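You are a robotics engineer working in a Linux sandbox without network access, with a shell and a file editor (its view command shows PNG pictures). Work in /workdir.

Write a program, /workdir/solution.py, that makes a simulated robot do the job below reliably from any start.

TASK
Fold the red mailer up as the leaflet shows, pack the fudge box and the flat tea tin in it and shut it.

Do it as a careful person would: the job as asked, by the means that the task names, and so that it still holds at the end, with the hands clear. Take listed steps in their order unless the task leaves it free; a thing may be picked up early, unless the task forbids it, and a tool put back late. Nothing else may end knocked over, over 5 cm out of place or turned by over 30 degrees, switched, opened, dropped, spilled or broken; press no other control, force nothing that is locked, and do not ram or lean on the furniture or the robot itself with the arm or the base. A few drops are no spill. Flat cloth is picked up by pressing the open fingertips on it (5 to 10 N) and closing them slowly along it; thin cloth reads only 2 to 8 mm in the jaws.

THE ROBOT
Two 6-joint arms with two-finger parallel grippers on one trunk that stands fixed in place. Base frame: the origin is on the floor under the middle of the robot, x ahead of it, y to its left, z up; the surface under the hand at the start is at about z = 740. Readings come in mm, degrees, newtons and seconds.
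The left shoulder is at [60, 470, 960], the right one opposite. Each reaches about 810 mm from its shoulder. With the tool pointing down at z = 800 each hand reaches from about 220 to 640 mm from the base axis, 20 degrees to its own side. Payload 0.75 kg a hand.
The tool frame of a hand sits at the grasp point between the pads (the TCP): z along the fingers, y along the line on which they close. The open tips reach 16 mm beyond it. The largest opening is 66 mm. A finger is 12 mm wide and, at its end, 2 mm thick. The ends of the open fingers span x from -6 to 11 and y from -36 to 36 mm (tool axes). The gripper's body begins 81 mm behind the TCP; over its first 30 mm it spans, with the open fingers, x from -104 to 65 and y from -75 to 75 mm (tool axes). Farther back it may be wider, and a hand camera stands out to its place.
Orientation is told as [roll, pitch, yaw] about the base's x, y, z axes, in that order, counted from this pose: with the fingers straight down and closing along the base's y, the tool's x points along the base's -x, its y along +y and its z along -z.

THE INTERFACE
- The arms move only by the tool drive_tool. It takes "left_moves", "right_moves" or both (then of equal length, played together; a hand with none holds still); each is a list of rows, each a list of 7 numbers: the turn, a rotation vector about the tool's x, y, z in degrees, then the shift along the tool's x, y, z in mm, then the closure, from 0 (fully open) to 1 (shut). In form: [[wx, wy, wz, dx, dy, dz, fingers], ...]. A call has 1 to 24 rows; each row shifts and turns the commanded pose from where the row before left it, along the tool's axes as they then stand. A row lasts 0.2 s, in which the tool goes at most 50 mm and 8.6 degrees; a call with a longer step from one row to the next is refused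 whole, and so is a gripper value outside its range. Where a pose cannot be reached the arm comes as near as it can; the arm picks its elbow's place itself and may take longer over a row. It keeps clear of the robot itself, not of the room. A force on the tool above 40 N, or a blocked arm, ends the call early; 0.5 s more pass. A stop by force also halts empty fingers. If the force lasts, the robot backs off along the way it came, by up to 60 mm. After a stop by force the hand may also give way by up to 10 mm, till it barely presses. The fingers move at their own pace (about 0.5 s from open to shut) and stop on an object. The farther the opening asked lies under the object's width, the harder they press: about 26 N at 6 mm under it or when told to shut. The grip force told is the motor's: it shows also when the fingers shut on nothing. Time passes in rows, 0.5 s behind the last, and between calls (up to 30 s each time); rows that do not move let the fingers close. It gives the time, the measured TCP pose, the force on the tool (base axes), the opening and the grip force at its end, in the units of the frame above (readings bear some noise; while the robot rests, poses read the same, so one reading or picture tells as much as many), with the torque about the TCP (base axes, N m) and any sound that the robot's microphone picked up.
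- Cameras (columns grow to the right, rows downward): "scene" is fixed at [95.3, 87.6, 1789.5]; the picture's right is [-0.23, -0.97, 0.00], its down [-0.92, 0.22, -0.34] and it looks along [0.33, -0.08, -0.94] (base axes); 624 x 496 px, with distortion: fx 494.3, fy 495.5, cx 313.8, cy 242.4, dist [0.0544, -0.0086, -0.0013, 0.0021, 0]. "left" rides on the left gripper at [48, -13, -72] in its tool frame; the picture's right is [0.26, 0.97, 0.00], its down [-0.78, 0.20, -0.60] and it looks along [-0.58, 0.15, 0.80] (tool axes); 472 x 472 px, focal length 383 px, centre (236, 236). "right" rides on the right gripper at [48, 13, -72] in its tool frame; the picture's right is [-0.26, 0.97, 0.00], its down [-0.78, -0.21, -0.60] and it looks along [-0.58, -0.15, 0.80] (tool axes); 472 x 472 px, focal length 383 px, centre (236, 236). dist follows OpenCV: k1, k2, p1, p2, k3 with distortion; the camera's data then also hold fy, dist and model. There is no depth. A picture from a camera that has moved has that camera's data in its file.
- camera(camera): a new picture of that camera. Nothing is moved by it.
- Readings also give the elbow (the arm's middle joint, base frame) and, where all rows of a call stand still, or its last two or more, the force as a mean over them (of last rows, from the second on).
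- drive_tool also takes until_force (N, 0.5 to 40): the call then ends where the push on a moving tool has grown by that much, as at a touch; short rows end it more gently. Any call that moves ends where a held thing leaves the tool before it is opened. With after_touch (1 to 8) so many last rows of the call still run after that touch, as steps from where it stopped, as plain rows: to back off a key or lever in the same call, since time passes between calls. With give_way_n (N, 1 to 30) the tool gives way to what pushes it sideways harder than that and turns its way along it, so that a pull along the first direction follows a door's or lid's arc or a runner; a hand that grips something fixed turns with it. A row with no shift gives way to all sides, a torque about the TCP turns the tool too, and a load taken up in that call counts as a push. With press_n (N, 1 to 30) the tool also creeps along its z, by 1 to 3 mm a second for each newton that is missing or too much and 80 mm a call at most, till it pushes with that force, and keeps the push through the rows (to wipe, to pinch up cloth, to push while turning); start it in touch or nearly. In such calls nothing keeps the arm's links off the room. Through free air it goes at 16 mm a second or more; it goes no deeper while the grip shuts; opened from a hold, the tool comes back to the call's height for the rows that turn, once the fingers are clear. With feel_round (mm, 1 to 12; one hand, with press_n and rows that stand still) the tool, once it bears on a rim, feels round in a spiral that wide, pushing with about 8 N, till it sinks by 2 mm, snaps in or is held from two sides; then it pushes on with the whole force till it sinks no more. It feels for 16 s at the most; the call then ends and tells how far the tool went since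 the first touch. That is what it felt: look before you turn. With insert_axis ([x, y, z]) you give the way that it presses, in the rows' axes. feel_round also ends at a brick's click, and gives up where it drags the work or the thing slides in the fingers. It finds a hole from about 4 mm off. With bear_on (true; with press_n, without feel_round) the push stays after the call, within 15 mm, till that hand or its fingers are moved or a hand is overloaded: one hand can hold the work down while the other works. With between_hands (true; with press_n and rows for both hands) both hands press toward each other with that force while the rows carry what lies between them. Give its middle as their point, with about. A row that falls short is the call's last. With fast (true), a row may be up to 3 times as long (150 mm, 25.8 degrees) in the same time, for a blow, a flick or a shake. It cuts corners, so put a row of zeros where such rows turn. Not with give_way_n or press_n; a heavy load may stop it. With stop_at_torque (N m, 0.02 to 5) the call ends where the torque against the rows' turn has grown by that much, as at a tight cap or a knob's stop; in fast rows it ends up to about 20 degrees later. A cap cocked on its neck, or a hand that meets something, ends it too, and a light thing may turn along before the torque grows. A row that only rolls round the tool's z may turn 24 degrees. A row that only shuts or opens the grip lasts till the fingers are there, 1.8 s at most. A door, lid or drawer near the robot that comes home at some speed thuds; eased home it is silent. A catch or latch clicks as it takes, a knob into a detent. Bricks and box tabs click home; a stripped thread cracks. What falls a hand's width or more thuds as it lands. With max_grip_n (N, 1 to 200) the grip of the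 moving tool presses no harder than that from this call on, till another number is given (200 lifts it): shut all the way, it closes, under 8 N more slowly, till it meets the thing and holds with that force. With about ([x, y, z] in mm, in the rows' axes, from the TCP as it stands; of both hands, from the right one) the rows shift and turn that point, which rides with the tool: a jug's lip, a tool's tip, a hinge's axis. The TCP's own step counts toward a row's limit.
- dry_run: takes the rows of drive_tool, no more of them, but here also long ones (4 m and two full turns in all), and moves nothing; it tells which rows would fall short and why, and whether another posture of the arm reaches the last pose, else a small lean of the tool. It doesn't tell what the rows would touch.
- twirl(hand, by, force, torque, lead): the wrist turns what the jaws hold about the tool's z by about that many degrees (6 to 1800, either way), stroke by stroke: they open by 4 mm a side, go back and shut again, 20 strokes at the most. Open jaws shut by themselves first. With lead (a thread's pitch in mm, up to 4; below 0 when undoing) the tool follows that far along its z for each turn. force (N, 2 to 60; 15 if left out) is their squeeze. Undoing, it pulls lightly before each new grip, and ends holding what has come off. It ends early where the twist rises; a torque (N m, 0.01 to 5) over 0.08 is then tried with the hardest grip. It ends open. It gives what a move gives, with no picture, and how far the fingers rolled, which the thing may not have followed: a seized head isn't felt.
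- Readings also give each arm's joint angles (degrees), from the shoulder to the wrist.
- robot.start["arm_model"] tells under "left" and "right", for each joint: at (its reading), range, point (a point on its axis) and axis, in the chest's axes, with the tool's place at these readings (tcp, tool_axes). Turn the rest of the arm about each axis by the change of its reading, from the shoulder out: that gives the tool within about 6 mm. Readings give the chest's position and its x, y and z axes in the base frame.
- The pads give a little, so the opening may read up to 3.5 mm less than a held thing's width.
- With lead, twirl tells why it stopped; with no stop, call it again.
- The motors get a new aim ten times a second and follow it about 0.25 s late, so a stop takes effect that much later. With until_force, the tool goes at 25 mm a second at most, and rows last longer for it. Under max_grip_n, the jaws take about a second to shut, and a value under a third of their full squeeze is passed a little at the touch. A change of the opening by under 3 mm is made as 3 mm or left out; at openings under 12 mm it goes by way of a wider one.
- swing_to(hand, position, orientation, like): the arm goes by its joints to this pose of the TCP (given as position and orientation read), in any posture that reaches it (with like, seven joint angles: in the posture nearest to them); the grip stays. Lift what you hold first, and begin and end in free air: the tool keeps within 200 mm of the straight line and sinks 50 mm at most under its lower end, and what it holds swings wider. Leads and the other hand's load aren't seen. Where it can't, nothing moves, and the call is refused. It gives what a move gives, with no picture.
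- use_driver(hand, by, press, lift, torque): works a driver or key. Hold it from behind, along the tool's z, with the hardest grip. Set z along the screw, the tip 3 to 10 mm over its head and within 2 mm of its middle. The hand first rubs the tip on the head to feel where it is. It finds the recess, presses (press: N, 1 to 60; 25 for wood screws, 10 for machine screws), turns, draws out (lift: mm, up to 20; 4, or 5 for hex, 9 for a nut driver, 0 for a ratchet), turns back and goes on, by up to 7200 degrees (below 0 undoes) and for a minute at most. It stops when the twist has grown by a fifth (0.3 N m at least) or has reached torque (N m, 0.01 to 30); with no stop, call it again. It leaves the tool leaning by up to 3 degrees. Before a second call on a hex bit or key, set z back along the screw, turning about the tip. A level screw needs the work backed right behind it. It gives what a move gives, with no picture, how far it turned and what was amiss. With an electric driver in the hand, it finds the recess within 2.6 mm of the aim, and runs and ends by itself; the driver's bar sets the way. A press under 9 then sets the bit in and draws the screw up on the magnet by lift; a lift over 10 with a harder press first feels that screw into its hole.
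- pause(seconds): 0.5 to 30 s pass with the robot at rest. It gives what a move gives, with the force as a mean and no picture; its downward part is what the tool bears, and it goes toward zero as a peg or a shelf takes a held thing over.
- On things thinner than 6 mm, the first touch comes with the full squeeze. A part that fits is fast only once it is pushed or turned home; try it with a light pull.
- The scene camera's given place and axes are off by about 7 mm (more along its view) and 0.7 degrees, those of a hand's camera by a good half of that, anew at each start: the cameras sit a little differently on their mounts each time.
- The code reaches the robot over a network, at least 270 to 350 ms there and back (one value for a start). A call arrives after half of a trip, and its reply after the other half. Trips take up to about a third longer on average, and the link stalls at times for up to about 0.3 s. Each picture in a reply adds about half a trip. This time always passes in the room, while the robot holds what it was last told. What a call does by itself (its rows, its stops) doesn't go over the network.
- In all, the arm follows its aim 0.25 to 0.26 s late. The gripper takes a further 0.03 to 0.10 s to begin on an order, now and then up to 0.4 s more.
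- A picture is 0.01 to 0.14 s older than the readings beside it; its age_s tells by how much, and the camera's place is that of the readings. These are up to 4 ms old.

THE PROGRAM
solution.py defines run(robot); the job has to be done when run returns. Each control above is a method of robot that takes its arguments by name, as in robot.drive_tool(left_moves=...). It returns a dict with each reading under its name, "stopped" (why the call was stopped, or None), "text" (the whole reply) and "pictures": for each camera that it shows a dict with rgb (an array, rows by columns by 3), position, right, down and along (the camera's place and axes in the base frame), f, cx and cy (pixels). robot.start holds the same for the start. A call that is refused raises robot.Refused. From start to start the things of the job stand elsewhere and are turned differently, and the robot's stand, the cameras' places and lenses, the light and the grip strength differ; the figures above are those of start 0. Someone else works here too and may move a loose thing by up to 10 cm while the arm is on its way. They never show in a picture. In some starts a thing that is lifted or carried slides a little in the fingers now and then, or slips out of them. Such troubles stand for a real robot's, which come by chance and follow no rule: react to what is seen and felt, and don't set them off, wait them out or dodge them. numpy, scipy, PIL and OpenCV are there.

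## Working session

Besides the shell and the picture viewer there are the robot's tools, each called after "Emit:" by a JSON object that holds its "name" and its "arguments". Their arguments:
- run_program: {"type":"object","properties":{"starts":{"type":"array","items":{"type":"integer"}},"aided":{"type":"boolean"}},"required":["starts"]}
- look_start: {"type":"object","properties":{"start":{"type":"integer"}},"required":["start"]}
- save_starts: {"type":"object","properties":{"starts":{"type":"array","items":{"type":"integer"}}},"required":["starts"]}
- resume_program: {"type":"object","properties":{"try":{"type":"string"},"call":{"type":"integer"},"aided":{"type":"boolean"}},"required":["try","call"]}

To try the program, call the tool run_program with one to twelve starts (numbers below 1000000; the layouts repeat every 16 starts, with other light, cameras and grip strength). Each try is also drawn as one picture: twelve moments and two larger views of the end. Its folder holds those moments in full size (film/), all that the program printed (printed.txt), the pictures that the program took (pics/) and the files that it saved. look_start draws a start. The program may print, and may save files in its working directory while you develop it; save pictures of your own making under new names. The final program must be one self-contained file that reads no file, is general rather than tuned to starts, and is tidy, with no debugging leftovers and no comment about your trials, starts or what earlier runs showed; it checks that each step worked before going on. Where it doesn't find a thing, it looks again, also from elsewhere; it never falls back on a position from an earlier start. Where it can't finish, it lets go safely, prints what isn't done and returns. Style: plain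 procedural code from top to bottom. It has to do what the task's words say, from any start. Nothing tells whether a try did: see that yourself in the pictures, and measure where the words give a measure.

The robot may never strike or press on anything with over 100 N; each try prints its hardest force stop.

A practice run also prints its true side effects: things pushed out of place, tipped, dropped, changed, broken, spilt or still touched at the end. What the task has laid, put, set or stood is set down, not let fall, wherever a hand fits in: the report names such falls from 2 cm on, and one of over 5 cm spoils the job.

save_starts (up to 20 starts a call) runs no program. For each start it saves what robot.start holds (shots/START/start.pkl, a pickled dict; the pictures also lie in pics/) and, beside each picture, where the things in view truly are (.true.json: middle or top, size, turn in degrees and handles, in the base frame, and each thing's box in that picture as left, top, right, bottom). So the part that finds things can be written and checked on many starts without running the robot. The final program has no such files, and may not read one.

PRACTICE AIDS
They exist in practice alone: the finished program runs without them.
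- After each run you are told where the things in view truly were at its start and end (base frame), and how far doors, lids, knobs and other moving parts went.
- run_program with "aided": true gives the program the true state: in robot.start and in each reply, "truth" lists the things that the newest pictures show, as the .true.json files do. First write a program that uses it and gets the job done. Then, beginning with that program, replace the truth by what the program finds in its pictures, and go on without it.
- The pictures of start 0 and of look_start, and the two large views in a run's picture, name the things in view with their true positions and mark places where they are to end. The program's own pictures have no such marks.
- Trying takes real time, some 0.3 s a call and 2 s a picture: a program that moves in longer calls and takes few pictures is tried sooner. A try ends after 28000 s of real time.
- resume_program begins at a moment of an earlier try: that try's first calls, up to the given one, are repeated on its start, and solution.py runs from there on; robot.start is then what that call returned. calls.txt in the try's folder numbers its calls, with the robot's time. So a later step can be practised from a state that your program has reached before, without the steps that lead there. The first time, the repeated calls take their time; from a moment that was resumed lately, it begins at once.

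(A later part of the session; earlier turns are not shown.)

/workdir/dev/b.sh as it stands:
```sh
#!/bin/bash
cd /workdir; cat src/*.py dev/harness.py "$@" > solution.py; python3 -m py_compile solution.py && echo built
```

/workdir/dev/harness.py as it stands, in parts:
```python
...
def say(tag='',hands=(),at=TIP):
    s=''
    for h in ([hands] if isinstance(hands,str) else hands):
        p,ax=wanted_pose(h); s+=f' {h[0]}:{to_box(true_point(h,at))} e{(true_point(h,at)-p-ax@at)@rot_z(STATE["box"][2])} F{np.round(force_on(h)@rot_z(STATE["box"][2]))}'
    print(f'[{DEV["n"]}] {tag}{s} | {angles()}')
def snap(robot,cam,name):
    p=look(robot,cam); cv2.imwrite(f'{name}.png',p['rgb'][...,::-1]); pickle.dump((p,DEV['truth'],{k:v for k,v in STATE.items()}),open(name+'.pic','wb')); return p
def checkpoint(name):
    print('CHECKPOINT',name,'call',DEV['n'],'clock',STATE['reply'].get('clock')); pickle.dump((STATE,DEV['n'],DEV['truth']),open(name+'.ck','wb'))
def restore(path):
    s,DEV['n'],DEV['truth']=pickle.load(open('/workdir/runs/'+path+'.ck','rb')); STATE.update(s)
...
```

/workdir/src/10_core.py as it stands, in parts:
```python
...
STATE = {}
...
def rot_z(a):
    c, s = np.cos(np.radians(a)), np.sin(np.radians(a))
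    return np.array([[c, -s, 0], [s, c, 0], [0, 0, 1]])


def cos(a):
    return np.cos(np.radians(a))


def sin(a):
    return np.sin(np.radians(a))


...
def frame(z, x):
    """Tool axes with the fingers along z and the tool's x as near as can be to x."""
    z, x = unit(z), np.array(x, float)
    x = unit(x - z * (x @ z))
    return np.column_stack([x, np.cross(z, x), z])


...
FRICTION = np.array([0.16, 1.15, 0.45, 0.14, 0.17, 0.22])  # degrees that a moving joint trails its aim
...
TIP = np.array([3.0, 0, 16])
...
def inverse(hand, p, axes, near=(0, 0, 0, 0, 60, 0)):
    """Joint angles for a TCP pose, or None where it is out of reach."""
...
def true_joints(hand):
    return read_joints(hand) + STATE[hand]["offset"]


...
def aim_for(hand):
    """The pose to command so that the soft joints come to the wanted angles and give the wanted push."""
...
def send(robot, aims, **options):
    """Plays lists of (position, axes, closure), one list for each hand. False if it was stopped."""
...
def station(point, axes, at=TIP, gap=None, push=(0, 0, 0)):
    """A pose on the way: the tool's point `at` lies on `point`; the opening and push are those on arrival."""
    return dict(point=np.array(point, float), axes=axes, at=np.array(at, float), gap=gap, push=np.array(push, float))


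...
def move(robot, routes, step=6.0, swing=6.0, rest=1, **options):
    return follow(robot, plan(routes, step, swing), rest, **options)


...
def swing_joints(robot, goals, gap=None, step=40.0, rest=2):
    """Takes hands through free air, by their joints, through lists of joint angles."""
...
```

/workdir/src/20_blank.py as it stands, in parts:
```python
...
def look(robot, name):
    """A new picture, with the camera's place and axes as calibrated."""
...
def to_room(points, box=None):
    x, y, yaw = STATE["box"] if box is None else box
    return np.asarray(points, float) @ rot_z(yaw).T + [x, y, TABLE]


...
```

Emit:
{"name": "run_program", "arguments": {"starts": [13], "aided": true}}

```text
start 13: the program ran to its end; ended at 130 s after 63 calls; force stops 0; side effects: none; picture: runs/009_start13/film.png
truly, at the start (base frame, mm): red mailer middle [330.0, -1.0, 741.0], turned -79.0 degrees; fudge box middle [269.0, 352.0, 748.0], turned 148.0 degrees; red mailer inside top [334.0, 0.0, 743.0], turned -79.0 degrees; flat tea tin middle [351.0, -321.0, 748.0], turned 112.0 degrees; red mailer left back ear middle [387.0, 120.0, 741.0], turned to 0.0 degrees (shut 90.0, open 0.0); red mailer left lid wing middle [468.0, 126.0, 741.0], turned to 0.0 degrees (shut 90.0, open 0.0); red mailer left inner wall middle [295.0, 177.0, 741.0], turned to -0.0 degrees (shut 90.0, open 0.0); red mailer right outer wall middle [353.0, -116.0, 741.0], turned to -0.0 degrees (shut 90.0, open 0.0); red mailer left wall top middle [301.0, 146.0, 741.0], turned to -0.0 degrees (shut 90.0, open 0.0); red mailer right wall top middle [360.0, -148.0, 741.0], turned to -0.0 degrees (shut 90.0, open 0.0); red mailer right front ear middle [274.0, -122.0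, 741.0], turned to -0.0 degrees (shut 90.0, open 0.0); red mailer right inner wall middle [366.0, -179.0, 741.0], turned to -0.0 degrees (shut 90.0, open 0.0); red mailer left outer wall middle [308.0, 114.0, 741.0], turned to -0.0 degrees (shut 90.0, open 0.0); red mailer right back ear middle [429.0, -91.0, 741.0], turned to 0.0 degrees (shut 90.0, open 0.0); red mailer front wall middle [252.0, -17.0, 741.0], turned to 0.0 degrees (shut 90.0, open 0.0); red mailer back wall middle [410.0, 15.0, 741.0], turned to -0.0 degrees (shut 90.0, open 0.0)
truly, at the end (base frame, mm): red mailer middle [330.0, -1.0, 741.0], turned -79.0 degrees; fudge box middle [269.0, 352.0, 748.0], turned 148.0 degrees; red mailer inside top [334.0, 0.0, 743.0], turned -79.0 degrees; flat tea tin middle [351.0, -321.0, 748.0], turned 112.0 degrees; red mailer right outer wall middle [353.0, -116.0, 741.0], turned to -0.0 degrees (shut 90.0, open 0.0); red mailer right wall top middle [360.0, -148.0, 741.0], turned to -0.0 degrees (shut 90.0, open 0.0); red mailer right back ear middle [429.0, -91.0, 741.0], turned to 0.0 degrees (shut 90.0, open 0.0); red mailer right front ear middle [274.0, -122.0, 741.0], turned to -0.0 degrees (shut 90.0, open 0.0); red mailer right inner wall middle [366.0, -179.0, 741.0], turned to -0.0 degrees (shut 90.0, open 0.0); red mailer back wall middle [410.0, 15.0, 741.0], turned to -0.0 degrees (shut 90.0, open 0.0); red mailer front wall middle [252.0, -17.0, 741.0], turned to 0.0 degrees (shut 90.0, open 0.0); red mailer right lid wing middle [506.0, -66.0, 741.0], turned to 0.0 degrees (shut 90.0, open 0.0); red mailer lid middle [487.0, 30.0, 741.0], turned to -0.0 degrees (shut 90.0, open 0.0); red mailer left outer wall middle [308.0, 114.0, 741.0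], turned to -0.0 degrees (shut 90.0, open 0.0); red mailer left back ear middle [387.0, 120.0, 741.0], turned to 0.0 degrees (shut 90.0, open 0.0); red mailer left front ear middle [232.0, 89.0, 741.0], turned to -0.0 degrees (shut 90.0, open 0.0)
truly, parts that move: red mailer left back ear turns from 90 (shut) to 0 (open) degrees: 0 at the start, 0 to 0 on the way, 0 at the end; red mailer left lid wing turns from 90 (shut) to 0 (open) degrees: 0 at the start, 0 to 0 on the way, 0 at the end; red mailer left inner wall turns from 90 (shut) to 0 (open) degrees: -0 at the start, -0 to -0 on the way, -0 at the end; red mailer right outer wall turns from 90 (shut) to 0 (open) degrees: -0 at the start, -0 to -0 on the way, -0 at the end; red mailer left wall top turns from 90 (shut) to 0 (open) degrees: -0 at the start, -0 to -0 on the way, -0 at the end; red mailer right wall top turns from 90 (shut) to 0 (open) degrees: -0 at the start, -0 to -0 on the way, -0 at the end; red mailer right front ear turns from 90 (shut) to 0 (open) degrees: -0 at the start, -0 to -0 on the way, -0 at the end; red mailer right inner wall turns from 90 (shut) to 0 (open) degrees: -0 at the start, -0 to -0 on the way, -0 at the end
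45.   26.5] e[ 1.4 -0.1 -2.2] F[ 1. -2.  2.] |  box 330 -1 741 yaw -79 tilt 0
[-0.1  0.3 -0.2 -0.1  0.2 -0.2]
[42] s1 r:[99.4 44.9 29.6] e[-1.8 -0.1  0.9] F[-1.  3. -2.] |  box 330 -1 741 yaw -79 tilt 0
[43] s2 r:[103.3  45.3  29. ] e[2.1 0.2 0.3] F[-2.  3. -1.] |  box 330 -1 741 yaw -79 tilt 0
[44] mv r:[146.6 -18.3  45.2] e[ 1.8  0.5 -0.2] F[-2.  3. -2.] |  box 330 -1 741 yaw -79 tilt 0
[-0.1 -0.1  0.1 -0.6 -0.2  0.3]
[45] s1 r:[145.1 -20.8  46.3] e[ 0.2 -2.   0.9] F[-2.  3. -2.] |  box 330 -1 741 yaw -79 tilt 0
[46] s2 r:[145.2 -18.   43.9] e[ 0.3  0.8 -1.5] F[ 2. -3.  1.] |  box 330 -1 741 yaw -79 tilt 0
[47] mv r:[133.5  -9.4  52. ] e[ 0.8 -0.4 -1. ] F[ 2. -2.  1.] |  box 330 -1 741 yaw -79 tilt 0
[-0.   0.2 -0.1 -0.3  0.2 -0. ]
[48] s1 r:[131.2  -7.5  57.7] e[-1.5  1.6  4.7] F[-1.  0. -3.] |  box 330 -1 741 yaw -79 tilt 0
[49] s2 r:[133.1 -10.8  47.5] e[ 0.3 -1.7 -5.5] F[-1. -0.  2.] |  box 330 -1 741 yaw -79 tilt 0
[50] mv r:[52.3 24.5 50.1] e[-0.5 -0.8 -2.2] F[ 2. -2.  1.] |  box 330 -1 741 yaw -79 tilt 0
[-0.   0.4 -0.2  0.4  0.3 -0.2]
[51] s1 r:[53.1 25.6 50.7] e[ 0.3  0.3 -1.5] F[-3.  2. -1.] |  box 330 -1 741 yaw -79 tilt 0
[52] s2 r:[54.3 23.9 51.8] e[ 1.6 -1.4 -0.5] F[-2.  2. -2.] |  box 330 -1 741 yaw -79 tilt 0
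[53] mv r:[84.2 28.9 39.4] e[1.2 0.  1.2] F[-2.  3. -1.] |  box 330 -1 741 yaw -79 tilt 0
[-0.3 -0.2  0.1  0.7  0.3 -1.1]
[54] s1 r:[83.  28.3 37.2] e[-0.  -0.5 -1. ] F[ 3. -2.  1.] |  box 330 -1 741 yaw -79 tilt 0
[55] s2 r:[82.1 28.4 41.6] e[-0.9 -0.4  3.4] F[ 0.  1. -2.] |  box 330 -1 741 yaw -79 tilt 0
[56] mv r:[ 95.7 -37.5  44.8] e[ 0.4 -0.9  0.6] F[-2.  2. -1.] |  box 330 -1 741 yaw -79 tilt 0
[ 0.1 -0.2  0.3 -0.1 -0.3 -0. ]
[57] s1 r:[ 97.2 -36.   42.6] e[ 1.9  0.6 -1.6] F[ 2. -2.  1.] |  box 330 -1 741 yaw -79 tilt 0
[58] s2 r:[ 94.7 -36.7  45.8] e[-0.6 -0.2  1.6] F[-2.  3. -1.] |  box 330 -1 741 yaw -79 tilt 0
[59] mv r:[ 67.9 -24.   64.9] e[-2.4 -0.3 -0.1] F[ 2. -2.  1.] |  box 330 -1 741 yaw -79 tilt 0
[ 0.4  0.2 -0.5 -0.6  0.   0.8]
[60] s1 r:[ 71.9 -23.9  66. ] e[ 1.5 -0.1  1. ] F[-2.  3. -1.] |  box 330 -1 741 yaw -79 tilt 0
[61] s2 r:[ 69.9 -24.8  63.6] e[-0.5 -1.  -1.4] F[ 2. -3.  0.] |  box 330 -1 741 yaw -79 tilt 0
[62] mv r:[78.3 -3.  77.7] e[ 0.3 -1.6 -1.2] F[ 1. -3. -0.] |  box 330 -1 741 yaw -79 tilt 0
[ 0.   0.   0.3  0.3 -0.1  0.1]
[63] s1 r:[78.8 -0.9 78.9] e[0.8 0.6 0. ] F[ 1. -2.  0.] |  box 330 -1 741 yaw -79 tilt 0
[63] s2 r:[78.8 -0.9 78.9] e[0.8 0.6 0. ] F[ 1. -2.  0.] |  box 330 -1 741 yaw -79 tilt 0
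```

```bash
cd /workdir; head -5 runs/009_start13/printed.txt; cat >> dev/harness.py <<'E'
def bx(v): return rot_z(STATE['box'][2])@np.array(v,float)
def stn(p,ax,**k):
    if 'push' in k: k['push']=bx(k['push'])
    return station(to_room(p),ax,**k)
def goto(robot,h,p,ax,gap=0.0,at=TIP):
    swing_joints(robot,{h:[inverse(h,to_room(p)-ax@at,ax,STATE[h]['want'])]},gap=gap)
def hyst(robot,h):
    q0=STATE[h]['want'].copy(); out=[]
    for w in [1,.6,.2,-.2,-.5,-.8,-1.1,-1.4,-1.8,-1.2,-.6,0,.5,.8,1.1,1.4,1.8,-1,1,-1]:
        STATE[h]['way']=np.full(6,float(w)); send(robot,{h:[(*aim_for(h),1.0)]*2}); print(w,np.round((true_joints(h)-q0)/FRICTION,1))
    STATE[h]['way']=-np.ones(6)
E
cat > dev/e6.py <<'E'
def main(robot):
    restore('009_start13/cal')
    L=frame(bx([.35,.1,-1]),bx([0,-1,0])); R=frame(bx([-sin(35),0,-cos(35)]),bx([0,-1,0]))
    goto(robot,'left',[-40,0,70],L); goto(robot,'right',[220,28,70],R)
    hyst(robot,'right')
    move(robot,{'left':[stn([-40,0,2],L),stn([-40,0,2],L,push=[0,0,-10])],'right':[stn([220,28,10],R)]}); say('hold',['left','right'])
    move(robot,{'right':[stn([218,28,-1],R),stn([209,28,-1],R)]},step=3); say('at edge','right')
    def arc(a,r,**k): return stn([153+r*cos(a),28,1.5+r*sin(a)-k.pop('dz',0)],R,**k)
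    move(robot,{'right':[arc(0,55,dz=2,push=[-4,0,0])]},step=3); say('press','right'); look(robot,'right')
    for a in(15,30,45):
        move(robot,{'right':[arc(a,55,dz=2,push=[-3*cos(a),0,-3*sin(a)])]},step=3); say(f'lift {a}','right')
    move(robot,{'right':[arc(45,75),stn([225,28,4],R)]},step=4); say('released','right')
    checkpoint('lifted')
    for top in(70,90,110,130,150,170):
        move(robot,{'right':[stn([205,28,6],R),arc(40,45,dz=10)]+[arc(a,40) for a in range(60,top+1,10)]},step=5); say(f'fold {top}','right')
        if top in(130,170): snap(robot,'right',f'f{top}')
        move(robot,{'right':[arc(a,40) for a in range(top,80,-15)]+[stn([180,28,35],R),stn([225,28,20],R)]},step=8); say('  released','right')
    STATE['reply']=robot.pause(seconds=20); say('later')
E
dev/b.sh dev/e6.py
```

```text
left [ 0.4 -0.   0.2 -1.6  0.9 -0.3] [ 55.4 -13.1 -79.2]
right [-1.  -0.3  0.   3.4  0.8  2.9] [ 41.8  17.1 -62.6]
[327.8   1.7 -78.7]
CHECKPOINT cal call 39 clock 83.2
[40]  r:[95.2 -3.2 72.1] e[ 1.7 -1.8 -3.1] F[0. 1. 1.] |  box 330 -1 741 yaw -79 tilt 0
built
```

Emit:
{"name": "resume_program", "arguments": {"try": "runs/009_start13", "call": 39, "aided": true}}

```text
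start 13: the program ran to its end; ended at 234 s after 49 calls; force stops 0; side effects: gift mailer is still touched; picture: runs/010_start13/film.png
truly, at the start (base frame, mm): red mailer middle [330.0, -1.0, 741.0], turned -79.0 degrees; fudge box middle [269.0, 352.0, 748.0], turned 148.0 degrees; red mailer inside top [334.0, 0.0, 743.0], turned -79.0 degrees; flat tea tin middle [351.0, -321.0, 748.0], turned 112.0 degrees; red mailer left back ear middle [387.0, 120.0, 741.0], turned to 0.0 degrees (shut 90.0, open 0.0); red mailer left lid wing middle [468.0, 126.0, 741.0], turned to 0.0 degrees (shut 90.0, open 0.0); red mailer left inner wall middle [295.0, 177.0, 741.0], turned to -0.0 degrees (shut 90.0, open 0.0); red mailer right outer wall middle [353.0, -116.0, 741.0], turned to -0.0 degrees (shut 90.0, open 0.0); red mailer left wall top middle [301.0, 146.0, 741.0], turned to -0.0 degrees (shut 90.0, open 0.0); red mailer right wall top middle [360.0, -148.0, 741.0], turned to -0.0 degrees (shut 90.0, open 0.0); red mailer right front ear middle [274.0, -122.0, 741.0], turned to -0.0 degrees (shut 90.0, open 0.0); red mailer right inner wall middle [366.0, -179.0, 741.0], turned to -0.0 degrees (shut 90.0, open 0.0); red mailer left outer wall middle [308.0, 114.0, 741.0], turned to -0.0 degrees (shut 90.0, open 0.0); red mailer right back ear middle [429.0, -91.0, 741.0], turned to 0.0 degrees (shut 90.0, open 0.0); red mailer front wall middle [252.0, -17.0, 741.0], turned to 0.0 degrees (shut 90.0, open 0.0); red mailer back wall middle [410.0, 15.0, 741.0], turned to -0.0 degrees (shut 90.0, open 0.0)
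truly, at the end (base frame, mm): red mailer middle [332.0, -3.0, 741.0], turned -79.0 degrees; fudge box middle [269.0, 352.0, 748.0], turned 148.0 degrees; flat tea tin middle [351.0, -321.0, 748.0], turned 112.0 degrees; red mailer right inner wall middle [368.0, -181.0, 742.0], turned to 0.0 degrees (shut 90.0, open 0.0); red mailer left outer wall middle [309.0, 112.0, 742.0], turned to 0.1 degrees (shut 90.0, open 0.0); red mailer right wall top middle [362.0, -150.0, 742.0], turned to -0.0 degrees (shut 90.0, open 0.0); red mailer front wall middle [254.0, -19.0, 742.0], turned to 0.1 degrees (shut 90.0, open 0.0); red mailer back wall middle [411.0, 13.0, 741.0], turned to 0.0 degrees (shut 90.0, open 0.0); red mailer left front ear middle [233.0, 87.0, 742.0], turned to 0.0 degrees (shut 90.0, open 0.0); red mailer left back ear middle [389.0, 118.0, 742.0], turned to 0.0 degrees (shut 90.0, open 0.0); red mailer left wall top middle [303.0, 144.0, 742.0], turned to -0.0 degrees (shut 90.0, open 0.0); red mailer right outer wall middle [355.0, -118.0, 742.0], turned to 0.0 degrees (shut 90.0, open 0.0); red mailer left inner wall middle [296.0, 175.0, 742.0], turned to -0.0 degrees (shut 90.0, open 0.0); red mailer right back ear middle [431.0, -92.0, 742.0], turned to 0.0 degrees (shut 90.0, open 0.0); red mailer right front ear middle [276.0, -124.0, 742.0], turned to 0.0 degrees (shut 90.0, open 0.0); red mailer lid middle [489.0, 29.0, 742.0], turned to -0.0 degrees (shut 90.0, open 0.0)
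truly, parts that move: red mailer left back ear turns from 90 (shut) to 0 (open) degrees: 0 at the start, 0 to 0 on the way, 0 at the end; red mailer left lid wing turns from 90 (shut) to 0 (open) degrees: 0 at the start, 0 to 0 on the way, 0 at the end; red mailer left inner wall turns from 90 (shut) to 0 (open) degrees: -0 at the start, -0 to -0 on the way, -0 at the end; red mailer right outer wall turns from 90 (shut) to 0 (open) degrees: -0 at the start, -0 to 0.2 on the way, 0 at the end; red mailer left wall top turns from 90 (shut) to 0 (open) degrees: -0 at the start, -0 to -0 on the way, -0 at the end; red mailer right wall top turns from 90 (shut) to 0 (open) degrees: -0 at the start, -0.1 to 0.2 on the way, -0 at the end; red mailer right front ear turns from 90 (shut) to 0 (open) degrees: -0 at the start, -0 to -0 on the way, 0 at the end; red mailer right inner wall turns from 90 (shut) to 0 (open) degrees: -0 at the start, -0.1 to 0.3 on the way, 0 at the end
  1.1 -0.8]
-1.8 [-1.5 -0.8 -1.8 -4.  -0.3 -1.4]
-1.2 [-1.8 -0.8 -1.8 -2.9 -1.5 -1.2]
-0.6 [-1.6 -0.8 -1.6 -1.7  0.4 -1.8]
0 [-1.5 -0.7 -0.8 -1.2  1.7 -1. ]
0.5 [ 0.2 -0.5 -0.5 -2.4  1.8  0.9]
0.8 [ 0.3  0.  -0.3 -2.6  2.9  1. ]
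1.1 [ 0.2  0.3  0.6  1.4  2.3 -0.6]
1.4 [ 0.4  0.7  0.6 -1.8  2.2  2.5]
1.8 [0.4 1.1 0.9 1.4 2.5 0. ]
-1 [-0.5 -0.1  0.  -0.7  0.5 -2. ]
1 [ 0.2  0.1  0.8  0.8  0.5 -0.5]
-1 [-1.6  0.1 -0.7 -0.8  0.6 -1.5]
[62] hold l:[-41.9  -3.4   3.2] e[-1.9 -3.4  1.2] F[-4. -2. 23.] r:[222.3  28.2   9.2] e[ 2.3  0.2 -0.8] F[ 1. -2.  2.] |  box 331 -2 741 yaw -79 tilt 0
[63] at edge r:[218.2  29.    1.6] e[9.2 1.  2.6] F[ 15. -13.  20.] |  box 331 -2 741 yaw -79 tilt 0
[64] press r:[211.   32.    1.9] e[3.  4.  2.4] F[ 9. -1.  0.] |  box 331 -2 741 yaw -79 tilt 0
[66] lift 15 r:[202.8  26.4  13.7] e[-3.3 -1.6 -0.1] F[ 0.  3. -2.] |  box 332 -2 741 yaw -79 tilt 0
[67] lift 30 r:[197.5  26.1  27. ] e[-3.1 -1.9  0. ] F[ 1.  1. -2.] |  box 332 -2 741 yaw -79 tilt 0
[68] lift 45 r:[190.   27.3  38.2] e[-1.9 -0.7 -0.2] F[-0. -0. -2.] |  box 332 -2 741 yaw -79 tilt 0
[69] released r:[224.6  25.    2.6] e[-0.4 -3.  -1.4] F[ 1. -3.  2.] |  box 332 -2 741 yaw -79 tilt 0
CHECKPOINT lifted call 69 clock 141.3
[70] fold 70 r:[166.7  28.3  40.8] e[0.1 0.3 1.7] F[-0.  0. -1.] |  box 332 -2 741 yaw -79 tilt 0
[71]   released r:[226.   26.7  18.2] e[ 1.  -1.3 -1.8] F[-1.  1.  2.] |  box 332 -2 741 yaw -79 tilt 0
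[72] fold 90 r:[153.6  26.9  40.9] e[ 0.6 -1.1 -0.6] F[ 1. -2.  1.] |  box 332 -2 741 yaw -79 tilt 0
[73]   released r:[224.6  25.4  19.4] e[-0.4 -2.6 -0.6] F[-0.  1.  1.] |  box 332 -2 741 yaw -79 tilt 0
[75] fold 110 r:[138.6  26.8  38.9] e[-0.8 -1.2 -0.2] F[ 0. -3.  1.] |  box 332 -3 741 yaw -79 tilt 0
[76]   released r:[225.2  26.5  18.5] e[ 0.2 -1.5 -1.5] F[-0.  2.  0.] |  box 332 -3 741 yaw -79 tilt 0
[78] fold 130 r:[125.9  27.2  32.9] e[-1.4 -0.8  0.8] F[ 2. -1.  0.] |  box 332 -3 741 yaw -79 tilt 0
[80]   released r:[224.7  25.5  19.7] e[-0.3 -2.5 -0.3] F[-0.  1.  1.] |  box 332 -3 741 yaw -79 tilt 0
[82] fold 150 r:[115.1  26.1  21.7] e[-3.2 -1.9  0.2] F[ 1. -2.  1.] |  box 332 -3 741 yaw -79 tilt 0
[83]   released r:[222.1  25.   18.1] e[-2.9 -3.  -1.9] F[-1.  0.  1.] |  box 332 -3 741 yaw -79 tilt 0
[85] fold 170 r:[111.4  27.3   8.7] e[-2.2 -0.7  0.3] F[ 1. -3.  2.] |  box 332 -3 741 yaw -79 tilt 0
[87]   released r:[221.4  26.1  18.7] e[-3.6 -1.9 -1.3] F[0. 1. 1.] |  box 332 -3 741 yaw -79 tilt 0
[88] later |  box 332 -3 741 yaw -79 tilt 0
```

```bash
cd /workdir; ls; ls runs dev src; cat src/10_core.py
```

```text
__pycache__
dev
pics
runs
shots
solution.py
src
start0
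dev:
b.sh
cal1.py
cal2.py
e1.py
e2.py
e3.py
e4.py
e5.py
e6.py
harness.py
kin.py
lib0.py
mont.py
vis0.py

runs:
002_start1
003_start1
004_start13
005_start13
006_start13
007_start13
008_start13
008_start4
009_start13
010_start13

src:
10_core.py
20_blank.py
import cv2
import numpy as np
from scipy.ndimage import gaussian_filter, map_coordinates
from scipy.spatial.transform import Rotation

# Lengths are in mm, angles in degrees, forces in N.

SIDE = {"left": 1, "right": -1}
OTHER = {"left": "right", "right": "left"}
TABLE = 740.0
UP = np.array([0.0, 0.0, 1.0])
STATE = {}


class Failed(Exception):
    """A step did not work and cannot be made good."""


# ---------------------------------------------------------------- geometry

def unit(v):
    v = np.array(v, float)
    return v / np.linalg.norm(v)


def turn(vector):
    return Rotation.from_rotvec(vector, degrees=True).as_matrix()


def turn_of(matrix):
    return Rotation.from_matrix(matrix).as_rotvec(degrees=True)


def rot_x(a):
    c, s = np.cos(np.radians(a)), np.sin(np.radians(a))
    return np.array([[1, 0, 0], [0, c, -s], [0, s, c]])


def rot_y(a):
    c, s = np.cos(np.radians(a)), np.sin(np.radians(a))
    return np.array([[c, 0, s], [0, 1, 0], [-s, 0, c]])


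def rot_z(a):
    c, s = np.cos(np.radians(a)), np.sin(np.radians(a))
    return np.array([[c, -s, 0], [s, c, 0], [0, 0, 1]])


def cos(a):
    return np.cos(np.radians(a))


def sin(a):
    return np.sin(np.radians(a))


def heading(v):
    return np.degrees(np.arctan2(v[1], v[0]))


def wrap(a, period=360):
    return (a + period / 2) % period - period / 2


def frame(z, x):
    """Tool axes with the fingers along z and the tool's x as near as can be to x."""
    z, x = unit(z), np.array(x, float)
    x = unit(x - z * (x @ z))
    return np.column_stack([x, np.cross(z, x), z])


def fit(misfit, start, spread, scales, rounds=4):
    """Least squares that heeds outliers less and less; `spread` is how far each unknown may be from `start`."""
    start, spread = np.array(start, float), np.array(spread, float)
    x, nudges = np.zeros(len(start)), np.minimum(0.02, 0.05 / spread)
    for scale in np.repeat(scales, rounds):
        r = misfit(start + x * spread)
        slopes = np.array([(misfit(start + (x + nudge) * spread) - r) / nudge.sum() for nudge in np.diag(nudges)]).T
        weighted = slopes.T / (1 + (r / scale) ** 2) / (2 * scale) ** 2
        x = x - np.linalg.solve(weighted @ slopes + np.eye(len(x)), weighted @ r + x)
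    return start + x * spread


# ---------------------------------------------------------------- the arms

FLANGE = np.array([[0.0, 0, 1], [0, 1, 0], [-1, 0, 0]])
TOOL_DOWN = np.diag([-1.0, 1, -1])
LIMITS = np.array([[-175, 175], [-104, 70], [2, 178], [-175, 175], [-105, 126], [-175, 175.0]])
FRICTION = np.array([0.16, 1.15, 0.45, 0.14, 0.17, 0.22])  # degrees that a moving joint trails its aim
STIFFNESS = np.array([2.5, 3.2, 3.2, 1.4, 2.2, 0.4])  # N m per degree
PARKED = np.array([-10.0, -10, 80, 0, 100, 0])
TIP = np.array([3.0, 0, 16])


def shoulder(hand):
    return np.array([60.0, 470 * SIDE[hand], 960])


def chain(hand, q):
    """TCP, tool axes, and a point on and the axis of each joint."""
    s, base = SIDE[hand], shoulder(hand)
    a0 = rot_z(-s * q[0])
    a1 = a0 @ rot_y(q[1])
    a2 = a1 @ rot_y(q[2] - 90)
    a3 = a2 @ rot_x(-s * q[3])
    a4 = a3 @ rot_y(q[4])
    a5 = a4 @ rot_x(-s * q[5])
    elbow = base + a1 @ [60, 0, 300]
    wrist = elbow + 300 * a2[:, 0]
    points = np.array([base, base, elbow, wrist, wrist, wrist])
    axes = np.array([-s * UP, a0[:, 1], a1[:, 1], -s * a2[:, 0], a3[:, 1], -s * a4[:, 0]])
    return wrist + 199.7 * a5[:, 0], a5 @ FLANGE, points, axes


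def forward(hand, q):
    return chain(hand, q)[:2]


def inverse(hand, p, axes, near=(0, 0, 0, 0, 60, 0)):
    """Joint angles for a TCP pose, or None where it is out of reach."""
    s, flange = SIDE[hand], axes @ FLANGE.T
    w = p - 199.7 * flange[:, 0] - shoulder(hand)
    span, upper, crook = np.linalg.norm(w), np.hypot(60, 300), np.arctan2(60, 300)
    if not 100 < span < upper + 299.5:
        return None
    at_shoulder = np.arccos((upper ** 2 + span ** 2 - 300 ** 2) / (2 * upper * span))
    at_elbow = np.arccos((upper ** 2 + 300 ** 2 - span ** 2) / (2 * upper * 300))
    lift = np.degrees(np.arctan2(np.hypot(w[0], w[1]), w[2]) - at_shoulder - crook)
    bend = np.degrees(np.pi - at_elbow + crook)
    m = (rot_z(heading(w)) @ rot_y(lift + bend - 90)).T @ flange
    found = [np.array([-s * heading(w), lift, bend, -s * heading((-k * m[2, 0], k * m[1, 0])),
                       k * np.degrees(np.arccos(np.clip(m[0, 0], -1, 1))), -s * heading((k * m[0, 2], k * m[0, 1]))])
             for k in (1, -1)]
    return min(found, key=lambda q: np.abs(q - near)[3:].sum())


def within_limits(q, margin=2):
    return q is not None and np.all(q > LIMITS[:, 0] + margin) and np.all(q < LIMITS[:, 1] - margin)


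def joint_torques(hand, q, point, force):
    _, _, points, axes = chain(hand, q)
    return (np.cross((point - points) / 1000, force) * axes).sum(1)


def sag(hand, q):
    """How far the joints settle beyond their aim under the arm's weight."""
    p, axes, points, _ = chain(hand, q)
    masses = ((0.8, 0.4 * points[0] + 0.6 * points[2]), (0.7, (points[2] + points[3]) / 2), (0.9, p - 125 * axes[:, 2]))
    out = rot_z(-SIDE[hand] * q[0])[:, 0]
    torque = sum(0.00981 * mass * (centre - points[0]) @ out for mass, centre in masses)
    return np.array([0, 1.4 + 0.22 * (torque - 7.3), 0.1, 0, 0, 0])


def read_pose(hand):
    reply = STATE["reply"]
    axes = Rotation.from_euler("xyz", reply[hand + "_orientation"], degrees=True).as_matrix() @ TOOL_DOWN
    return np.array(reply[hand + "_position"], float), axes


def read_joints(hand):
    told = np.delete(np.array(STATE["reply"][hand + "_joint angles"], float), 2)
    q = inverse(hand, *read_pose(hand), told)
    return told if q is None or np.abs(q - told).max() > 1 else (q + told) / 2


def true_joints(hand):
    return read_joints(hand) + STATE[hand]["offset"]


def true_pose(hand):
    """Where the TCP is, going by the readings and the calibration."""
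    q, (p, axes) = read_joints(hand), read_pose(hand)
    p0, axes0 = forward(hand, q)
    p1, axes1 = forward(hand, q + STATE[hand]["offset"])
    return p + p1 - p0, axes1


def true_point(hand, point=TIP):
    p, axes = true_pose(hand)
    return p + axes @ point


def wanted_pose(hand):
    return forward(hand, STATE[hand]["want"])


def opening(hand):
    return STATE["reply"][hand + "_grip_width"]


def force_on(hand):
    reply = STATE["reply"]
    return np.array(reply.get(hand + "_mean force", reply[hand + "_wrist_force"]), float)


def start_from_here(hand):
    """After a stop the robot's aim is the pose that it reads."""
    arm = STATE[hand]
    arm.update(aim=read_pose(hand), want=true_joints(hand), way=np.zeros(6), trim=np.zeros(6), push=np.zeros(3))


def aim_for(hand):
    """The pose to command so that the soft joints come to the wanted angles and give the wanted push."""
    arm = STATE[hand]
    q = arm["want"]
    p, axes = forward(hand, q)
    load = joint_torques(hand, q, p + axes @ TIP, arm["push"]) / STIFFNESS
    return forward(hand, q - arm["offset"] - sag(hand, q) + FRICTION * arm["way"] + arm["trim"] + load)


def send(robot, aims, **options):
    """Plays lists of (position, axes, closure), one list for each hand. False if it was stopped."""
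    count = len(next(iter(aims.values())))
    for first in range(0, count, 24):
        moves = {}
        for hand, poses in aims.items():
            p, axes = STATE[hand]["aim"]
            moves[hand + "_moves"] = []
            for p1, axes1, closure in poses[first:first + 24]:
                row = [*turn_of(axes.T @ axes1), *axes.T @ (p1 - p), closure]
                moves[hand + "_moves"].append([float(v) for v in row])
                p, axes = p1, axes1
            STATE[hand]["aim"] = p, axes
        STATE["reply"] = robot.drive_tool(**moves, **options)
        if STATE["reply"]["stopped"]:
            for hand in aims:
                start_from_here(hand)
            return False
    return True


def follow(robot, paths, rest=1, **options):
    """Plays lists of (true joint angles, opening, push), one list for each hand, in step with each other."""
    aims = {hand: [] for hand in paths}
    count = max(len(path) for path in paths.values())

    def add_row():
        new = {hand: aim_for(hand) for hand in paths}
        old = {hand: aims[hand][-1][:2] if aims[hand] else STATE[hand]["aim"] for hand in paths}
        turns = {hand: turn_of(old[hand][1].T @ new[hand][1]) for hand in paths}
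        parts = int(max(max(np.linalg.norm(new[h][0] - old[h][0]) / 48, np.linalg.norm(turns[h]) / 8.4) for h in paths)) + 1
        for hand in paths:
            for k in np.arange(1, parts + 1) / parts:
                aims[hand].append((old[hand][0] + k * (new[hand][0] - old[hand][0]), old[hand][1] @ turn(k * turns[hand]),
                                   float(np.clip(1 - STATE[hand]["gap"] / 66, 0, 1))))

    for i in range(count + rest):
        steps = {hand: path[min(i, len(path) - 1)] for hand, path in paths.items()}
        reverses = False
        for hand, (q, _, _) in steps.items():
            arm = STATE[hand]
            way = np.clip(arm["way"] + (q - arm["want"]) / 0.06, -1, 1)
            reverses |= np.any((np.abs(way - arm["way"]) * FRICTION > 0.8) & (np.abs(q - arm["want"]) > 0.15))
            arm["way"] = way
        if reverses:
            add_row()
        for hand, (q, gap, push) in steps.items():
            STATE[hand].update(want=q, gap=gap, push=push)
        add_row()
    return send(robot, aims, **options)


def station(point, axes, at=TIP, gap=None, push=(0, 0, 0)):
    """A pose on the way: the tool's point `at` lies on `point`; the opening and push are those on arrival."""
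    return dict(point=np.array(point, float), axes=axes, at=np.array(at, float), gap=gap, push=np.array(push, float))


def plan(routes, step=6.0, swing=6.0):
    """Joint paths through lists of stations; the hands pass their n-th stations together."""
    paths = {hand: [] for hand in routes}
    now = {hand: (STATE[hand]["want"], STATE[hand]["gap"], STATE[hand]["push"]) for hand in routes}
    for i in range(max(len(route) for route in routes.values())):
        legs, rows = {}, 1
        for hand, route in routes.items():
            goal = route[min(i, len(route) - 1)]
            p, axes = forward(hand, now[hand][0])
            start, vector = p + axes @ goal["at"], turn_of(axes.T @ goal["axes"])
            gap = now[hand][1] if goal["gap"] is None else goal["gap"]
            legs[hand] = goal, start, axes, vector, gap
            rows = max(rows, np.linalg.norm(goal["point"] - start) / step, np.linalg.norm(vector) / swing,
                       abs(gap - now[hand][1]) / (4 * step), np.linalg.norm(goal["push"] - now[hand][2]) / 5)
        rows = int(np.ceil(rows - 0.01))
        for hand, (goal, start, axes, vector, gap) in legs.items():
            q, gap0, push0 = now[hand]
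            for k in np.arange(1, rows + 1) / rows:
                turned = axes @ turn(k * vector)
                point = start + k * (goal["point"] - start)
                q = inverse(hand, point - turned @ goal["at"], turned, q)
                if not within_limits(q):
                    raise Failed(f"the {hand} arm cannot reach {np.round(point)}")
                paths[hand].append((q, gap0 + k * (gap - gap0), push0 + k * (goal["push"] - push0)))
            now[hand] = paths[hand][-1]
    return paths


def move(robot, routes, step=6.0, swing=6.0, rest=1, **options):
    return follow(robot, plan(routes, step, swing), rest, **options)


def settle(robot, hands, within=1.0, tries=3):
    """Trims the aim of free hands until their fingertips are where they are wanted."""
    for _ in range(tries):
        paths = {}
        for hand in hands:
            arm = STATE[hand]
            p, axes = wanted_pose(hand)
            if np.linalg.norm(true_point(hand) - p - axes @ TIP) > within:
                error = arm["want"] - true_joints(hand)
                moves = np.abs(error) > [0.05, 0.08, 0.1, 0.15, 0.15, 0.3]
                arm["way"] = np.where(moves, np.sign(error), arm["way"])
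                arm["trim"] = np.clip(arm["trim"] + np.where(moves, 0.8 * error, 0), -1, 1)
                paths[hand] = [(arm["want"], arm["gap"], arm["push"])]
        if not paths:
            return
        follow(robot, paths)


def joint_line(hand, q0, q1, step=40.0):
    count = 1
    while True:
        line = [q0 + (q1 - q0) * k / count for k in range(count + 1)]
        poses = [forward(hand, q) for q in line]
        if all(np.linalg.norm(a[0] - b[0]) < step and np.linalg.norm(turn_of(a[1].T @ b[1])) < 7.5
               for a, b in zip(poses, poses[1:])):
            return line[1:]
        count += max(1, count // 4)


def swing_joints(robot, goals, gap=None, step=40.0, rest=2):
    """Takes hands through free air, by their joints, through lists of joint angles."""
    paths = {}
    for hand, postures in goals.items():
        line = [STATE[hand]["want"]]
        for q in postures:
            line += joint_line(hand, line[-1], q, step)
        line.insert(-1, 0.3 * line[-2] + 0.7 * line[-1])
        paths[hand] = [(q, STATE[hand]["gap"] if gap is None else gap, np.zeros(3)) for q in line[1:]]
        STATE[hand]["trim"] = 0.5 * STATE[hand]["trim"]
    return follow(robot, paths, rest)


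def take_arms(robot):
    """Parks both arms, out of the scene camera's way, at a known aim."""
    STATE["reply"] = robot.start
    for hand in SIDE:
        p, axes = read_pose(hand)
        picture = robot.start["pictures"][hand]
        STATE[hand] = dict(offset=np.zeros(6), gap=66.0, lens=axes.T @ (picture["position"] - p),
                           view=axes.T @ camera_axes(picture))
    for hand in SIDE:
        p, axes = forward(hand, PARKED)
        angles = Rotation.from_matrix(axes @ TOOL_DOWN).as_euler("xyz", degrees=True)
        STATE["reply"] = robot.swing_to(hand=hand, position=p.tolist(), orientation=angles.tolist())
        start_from_here(hand)
        if not STATE["reply"]["stopped"]:
            STATE[hand]["aim"] = p, axes
```

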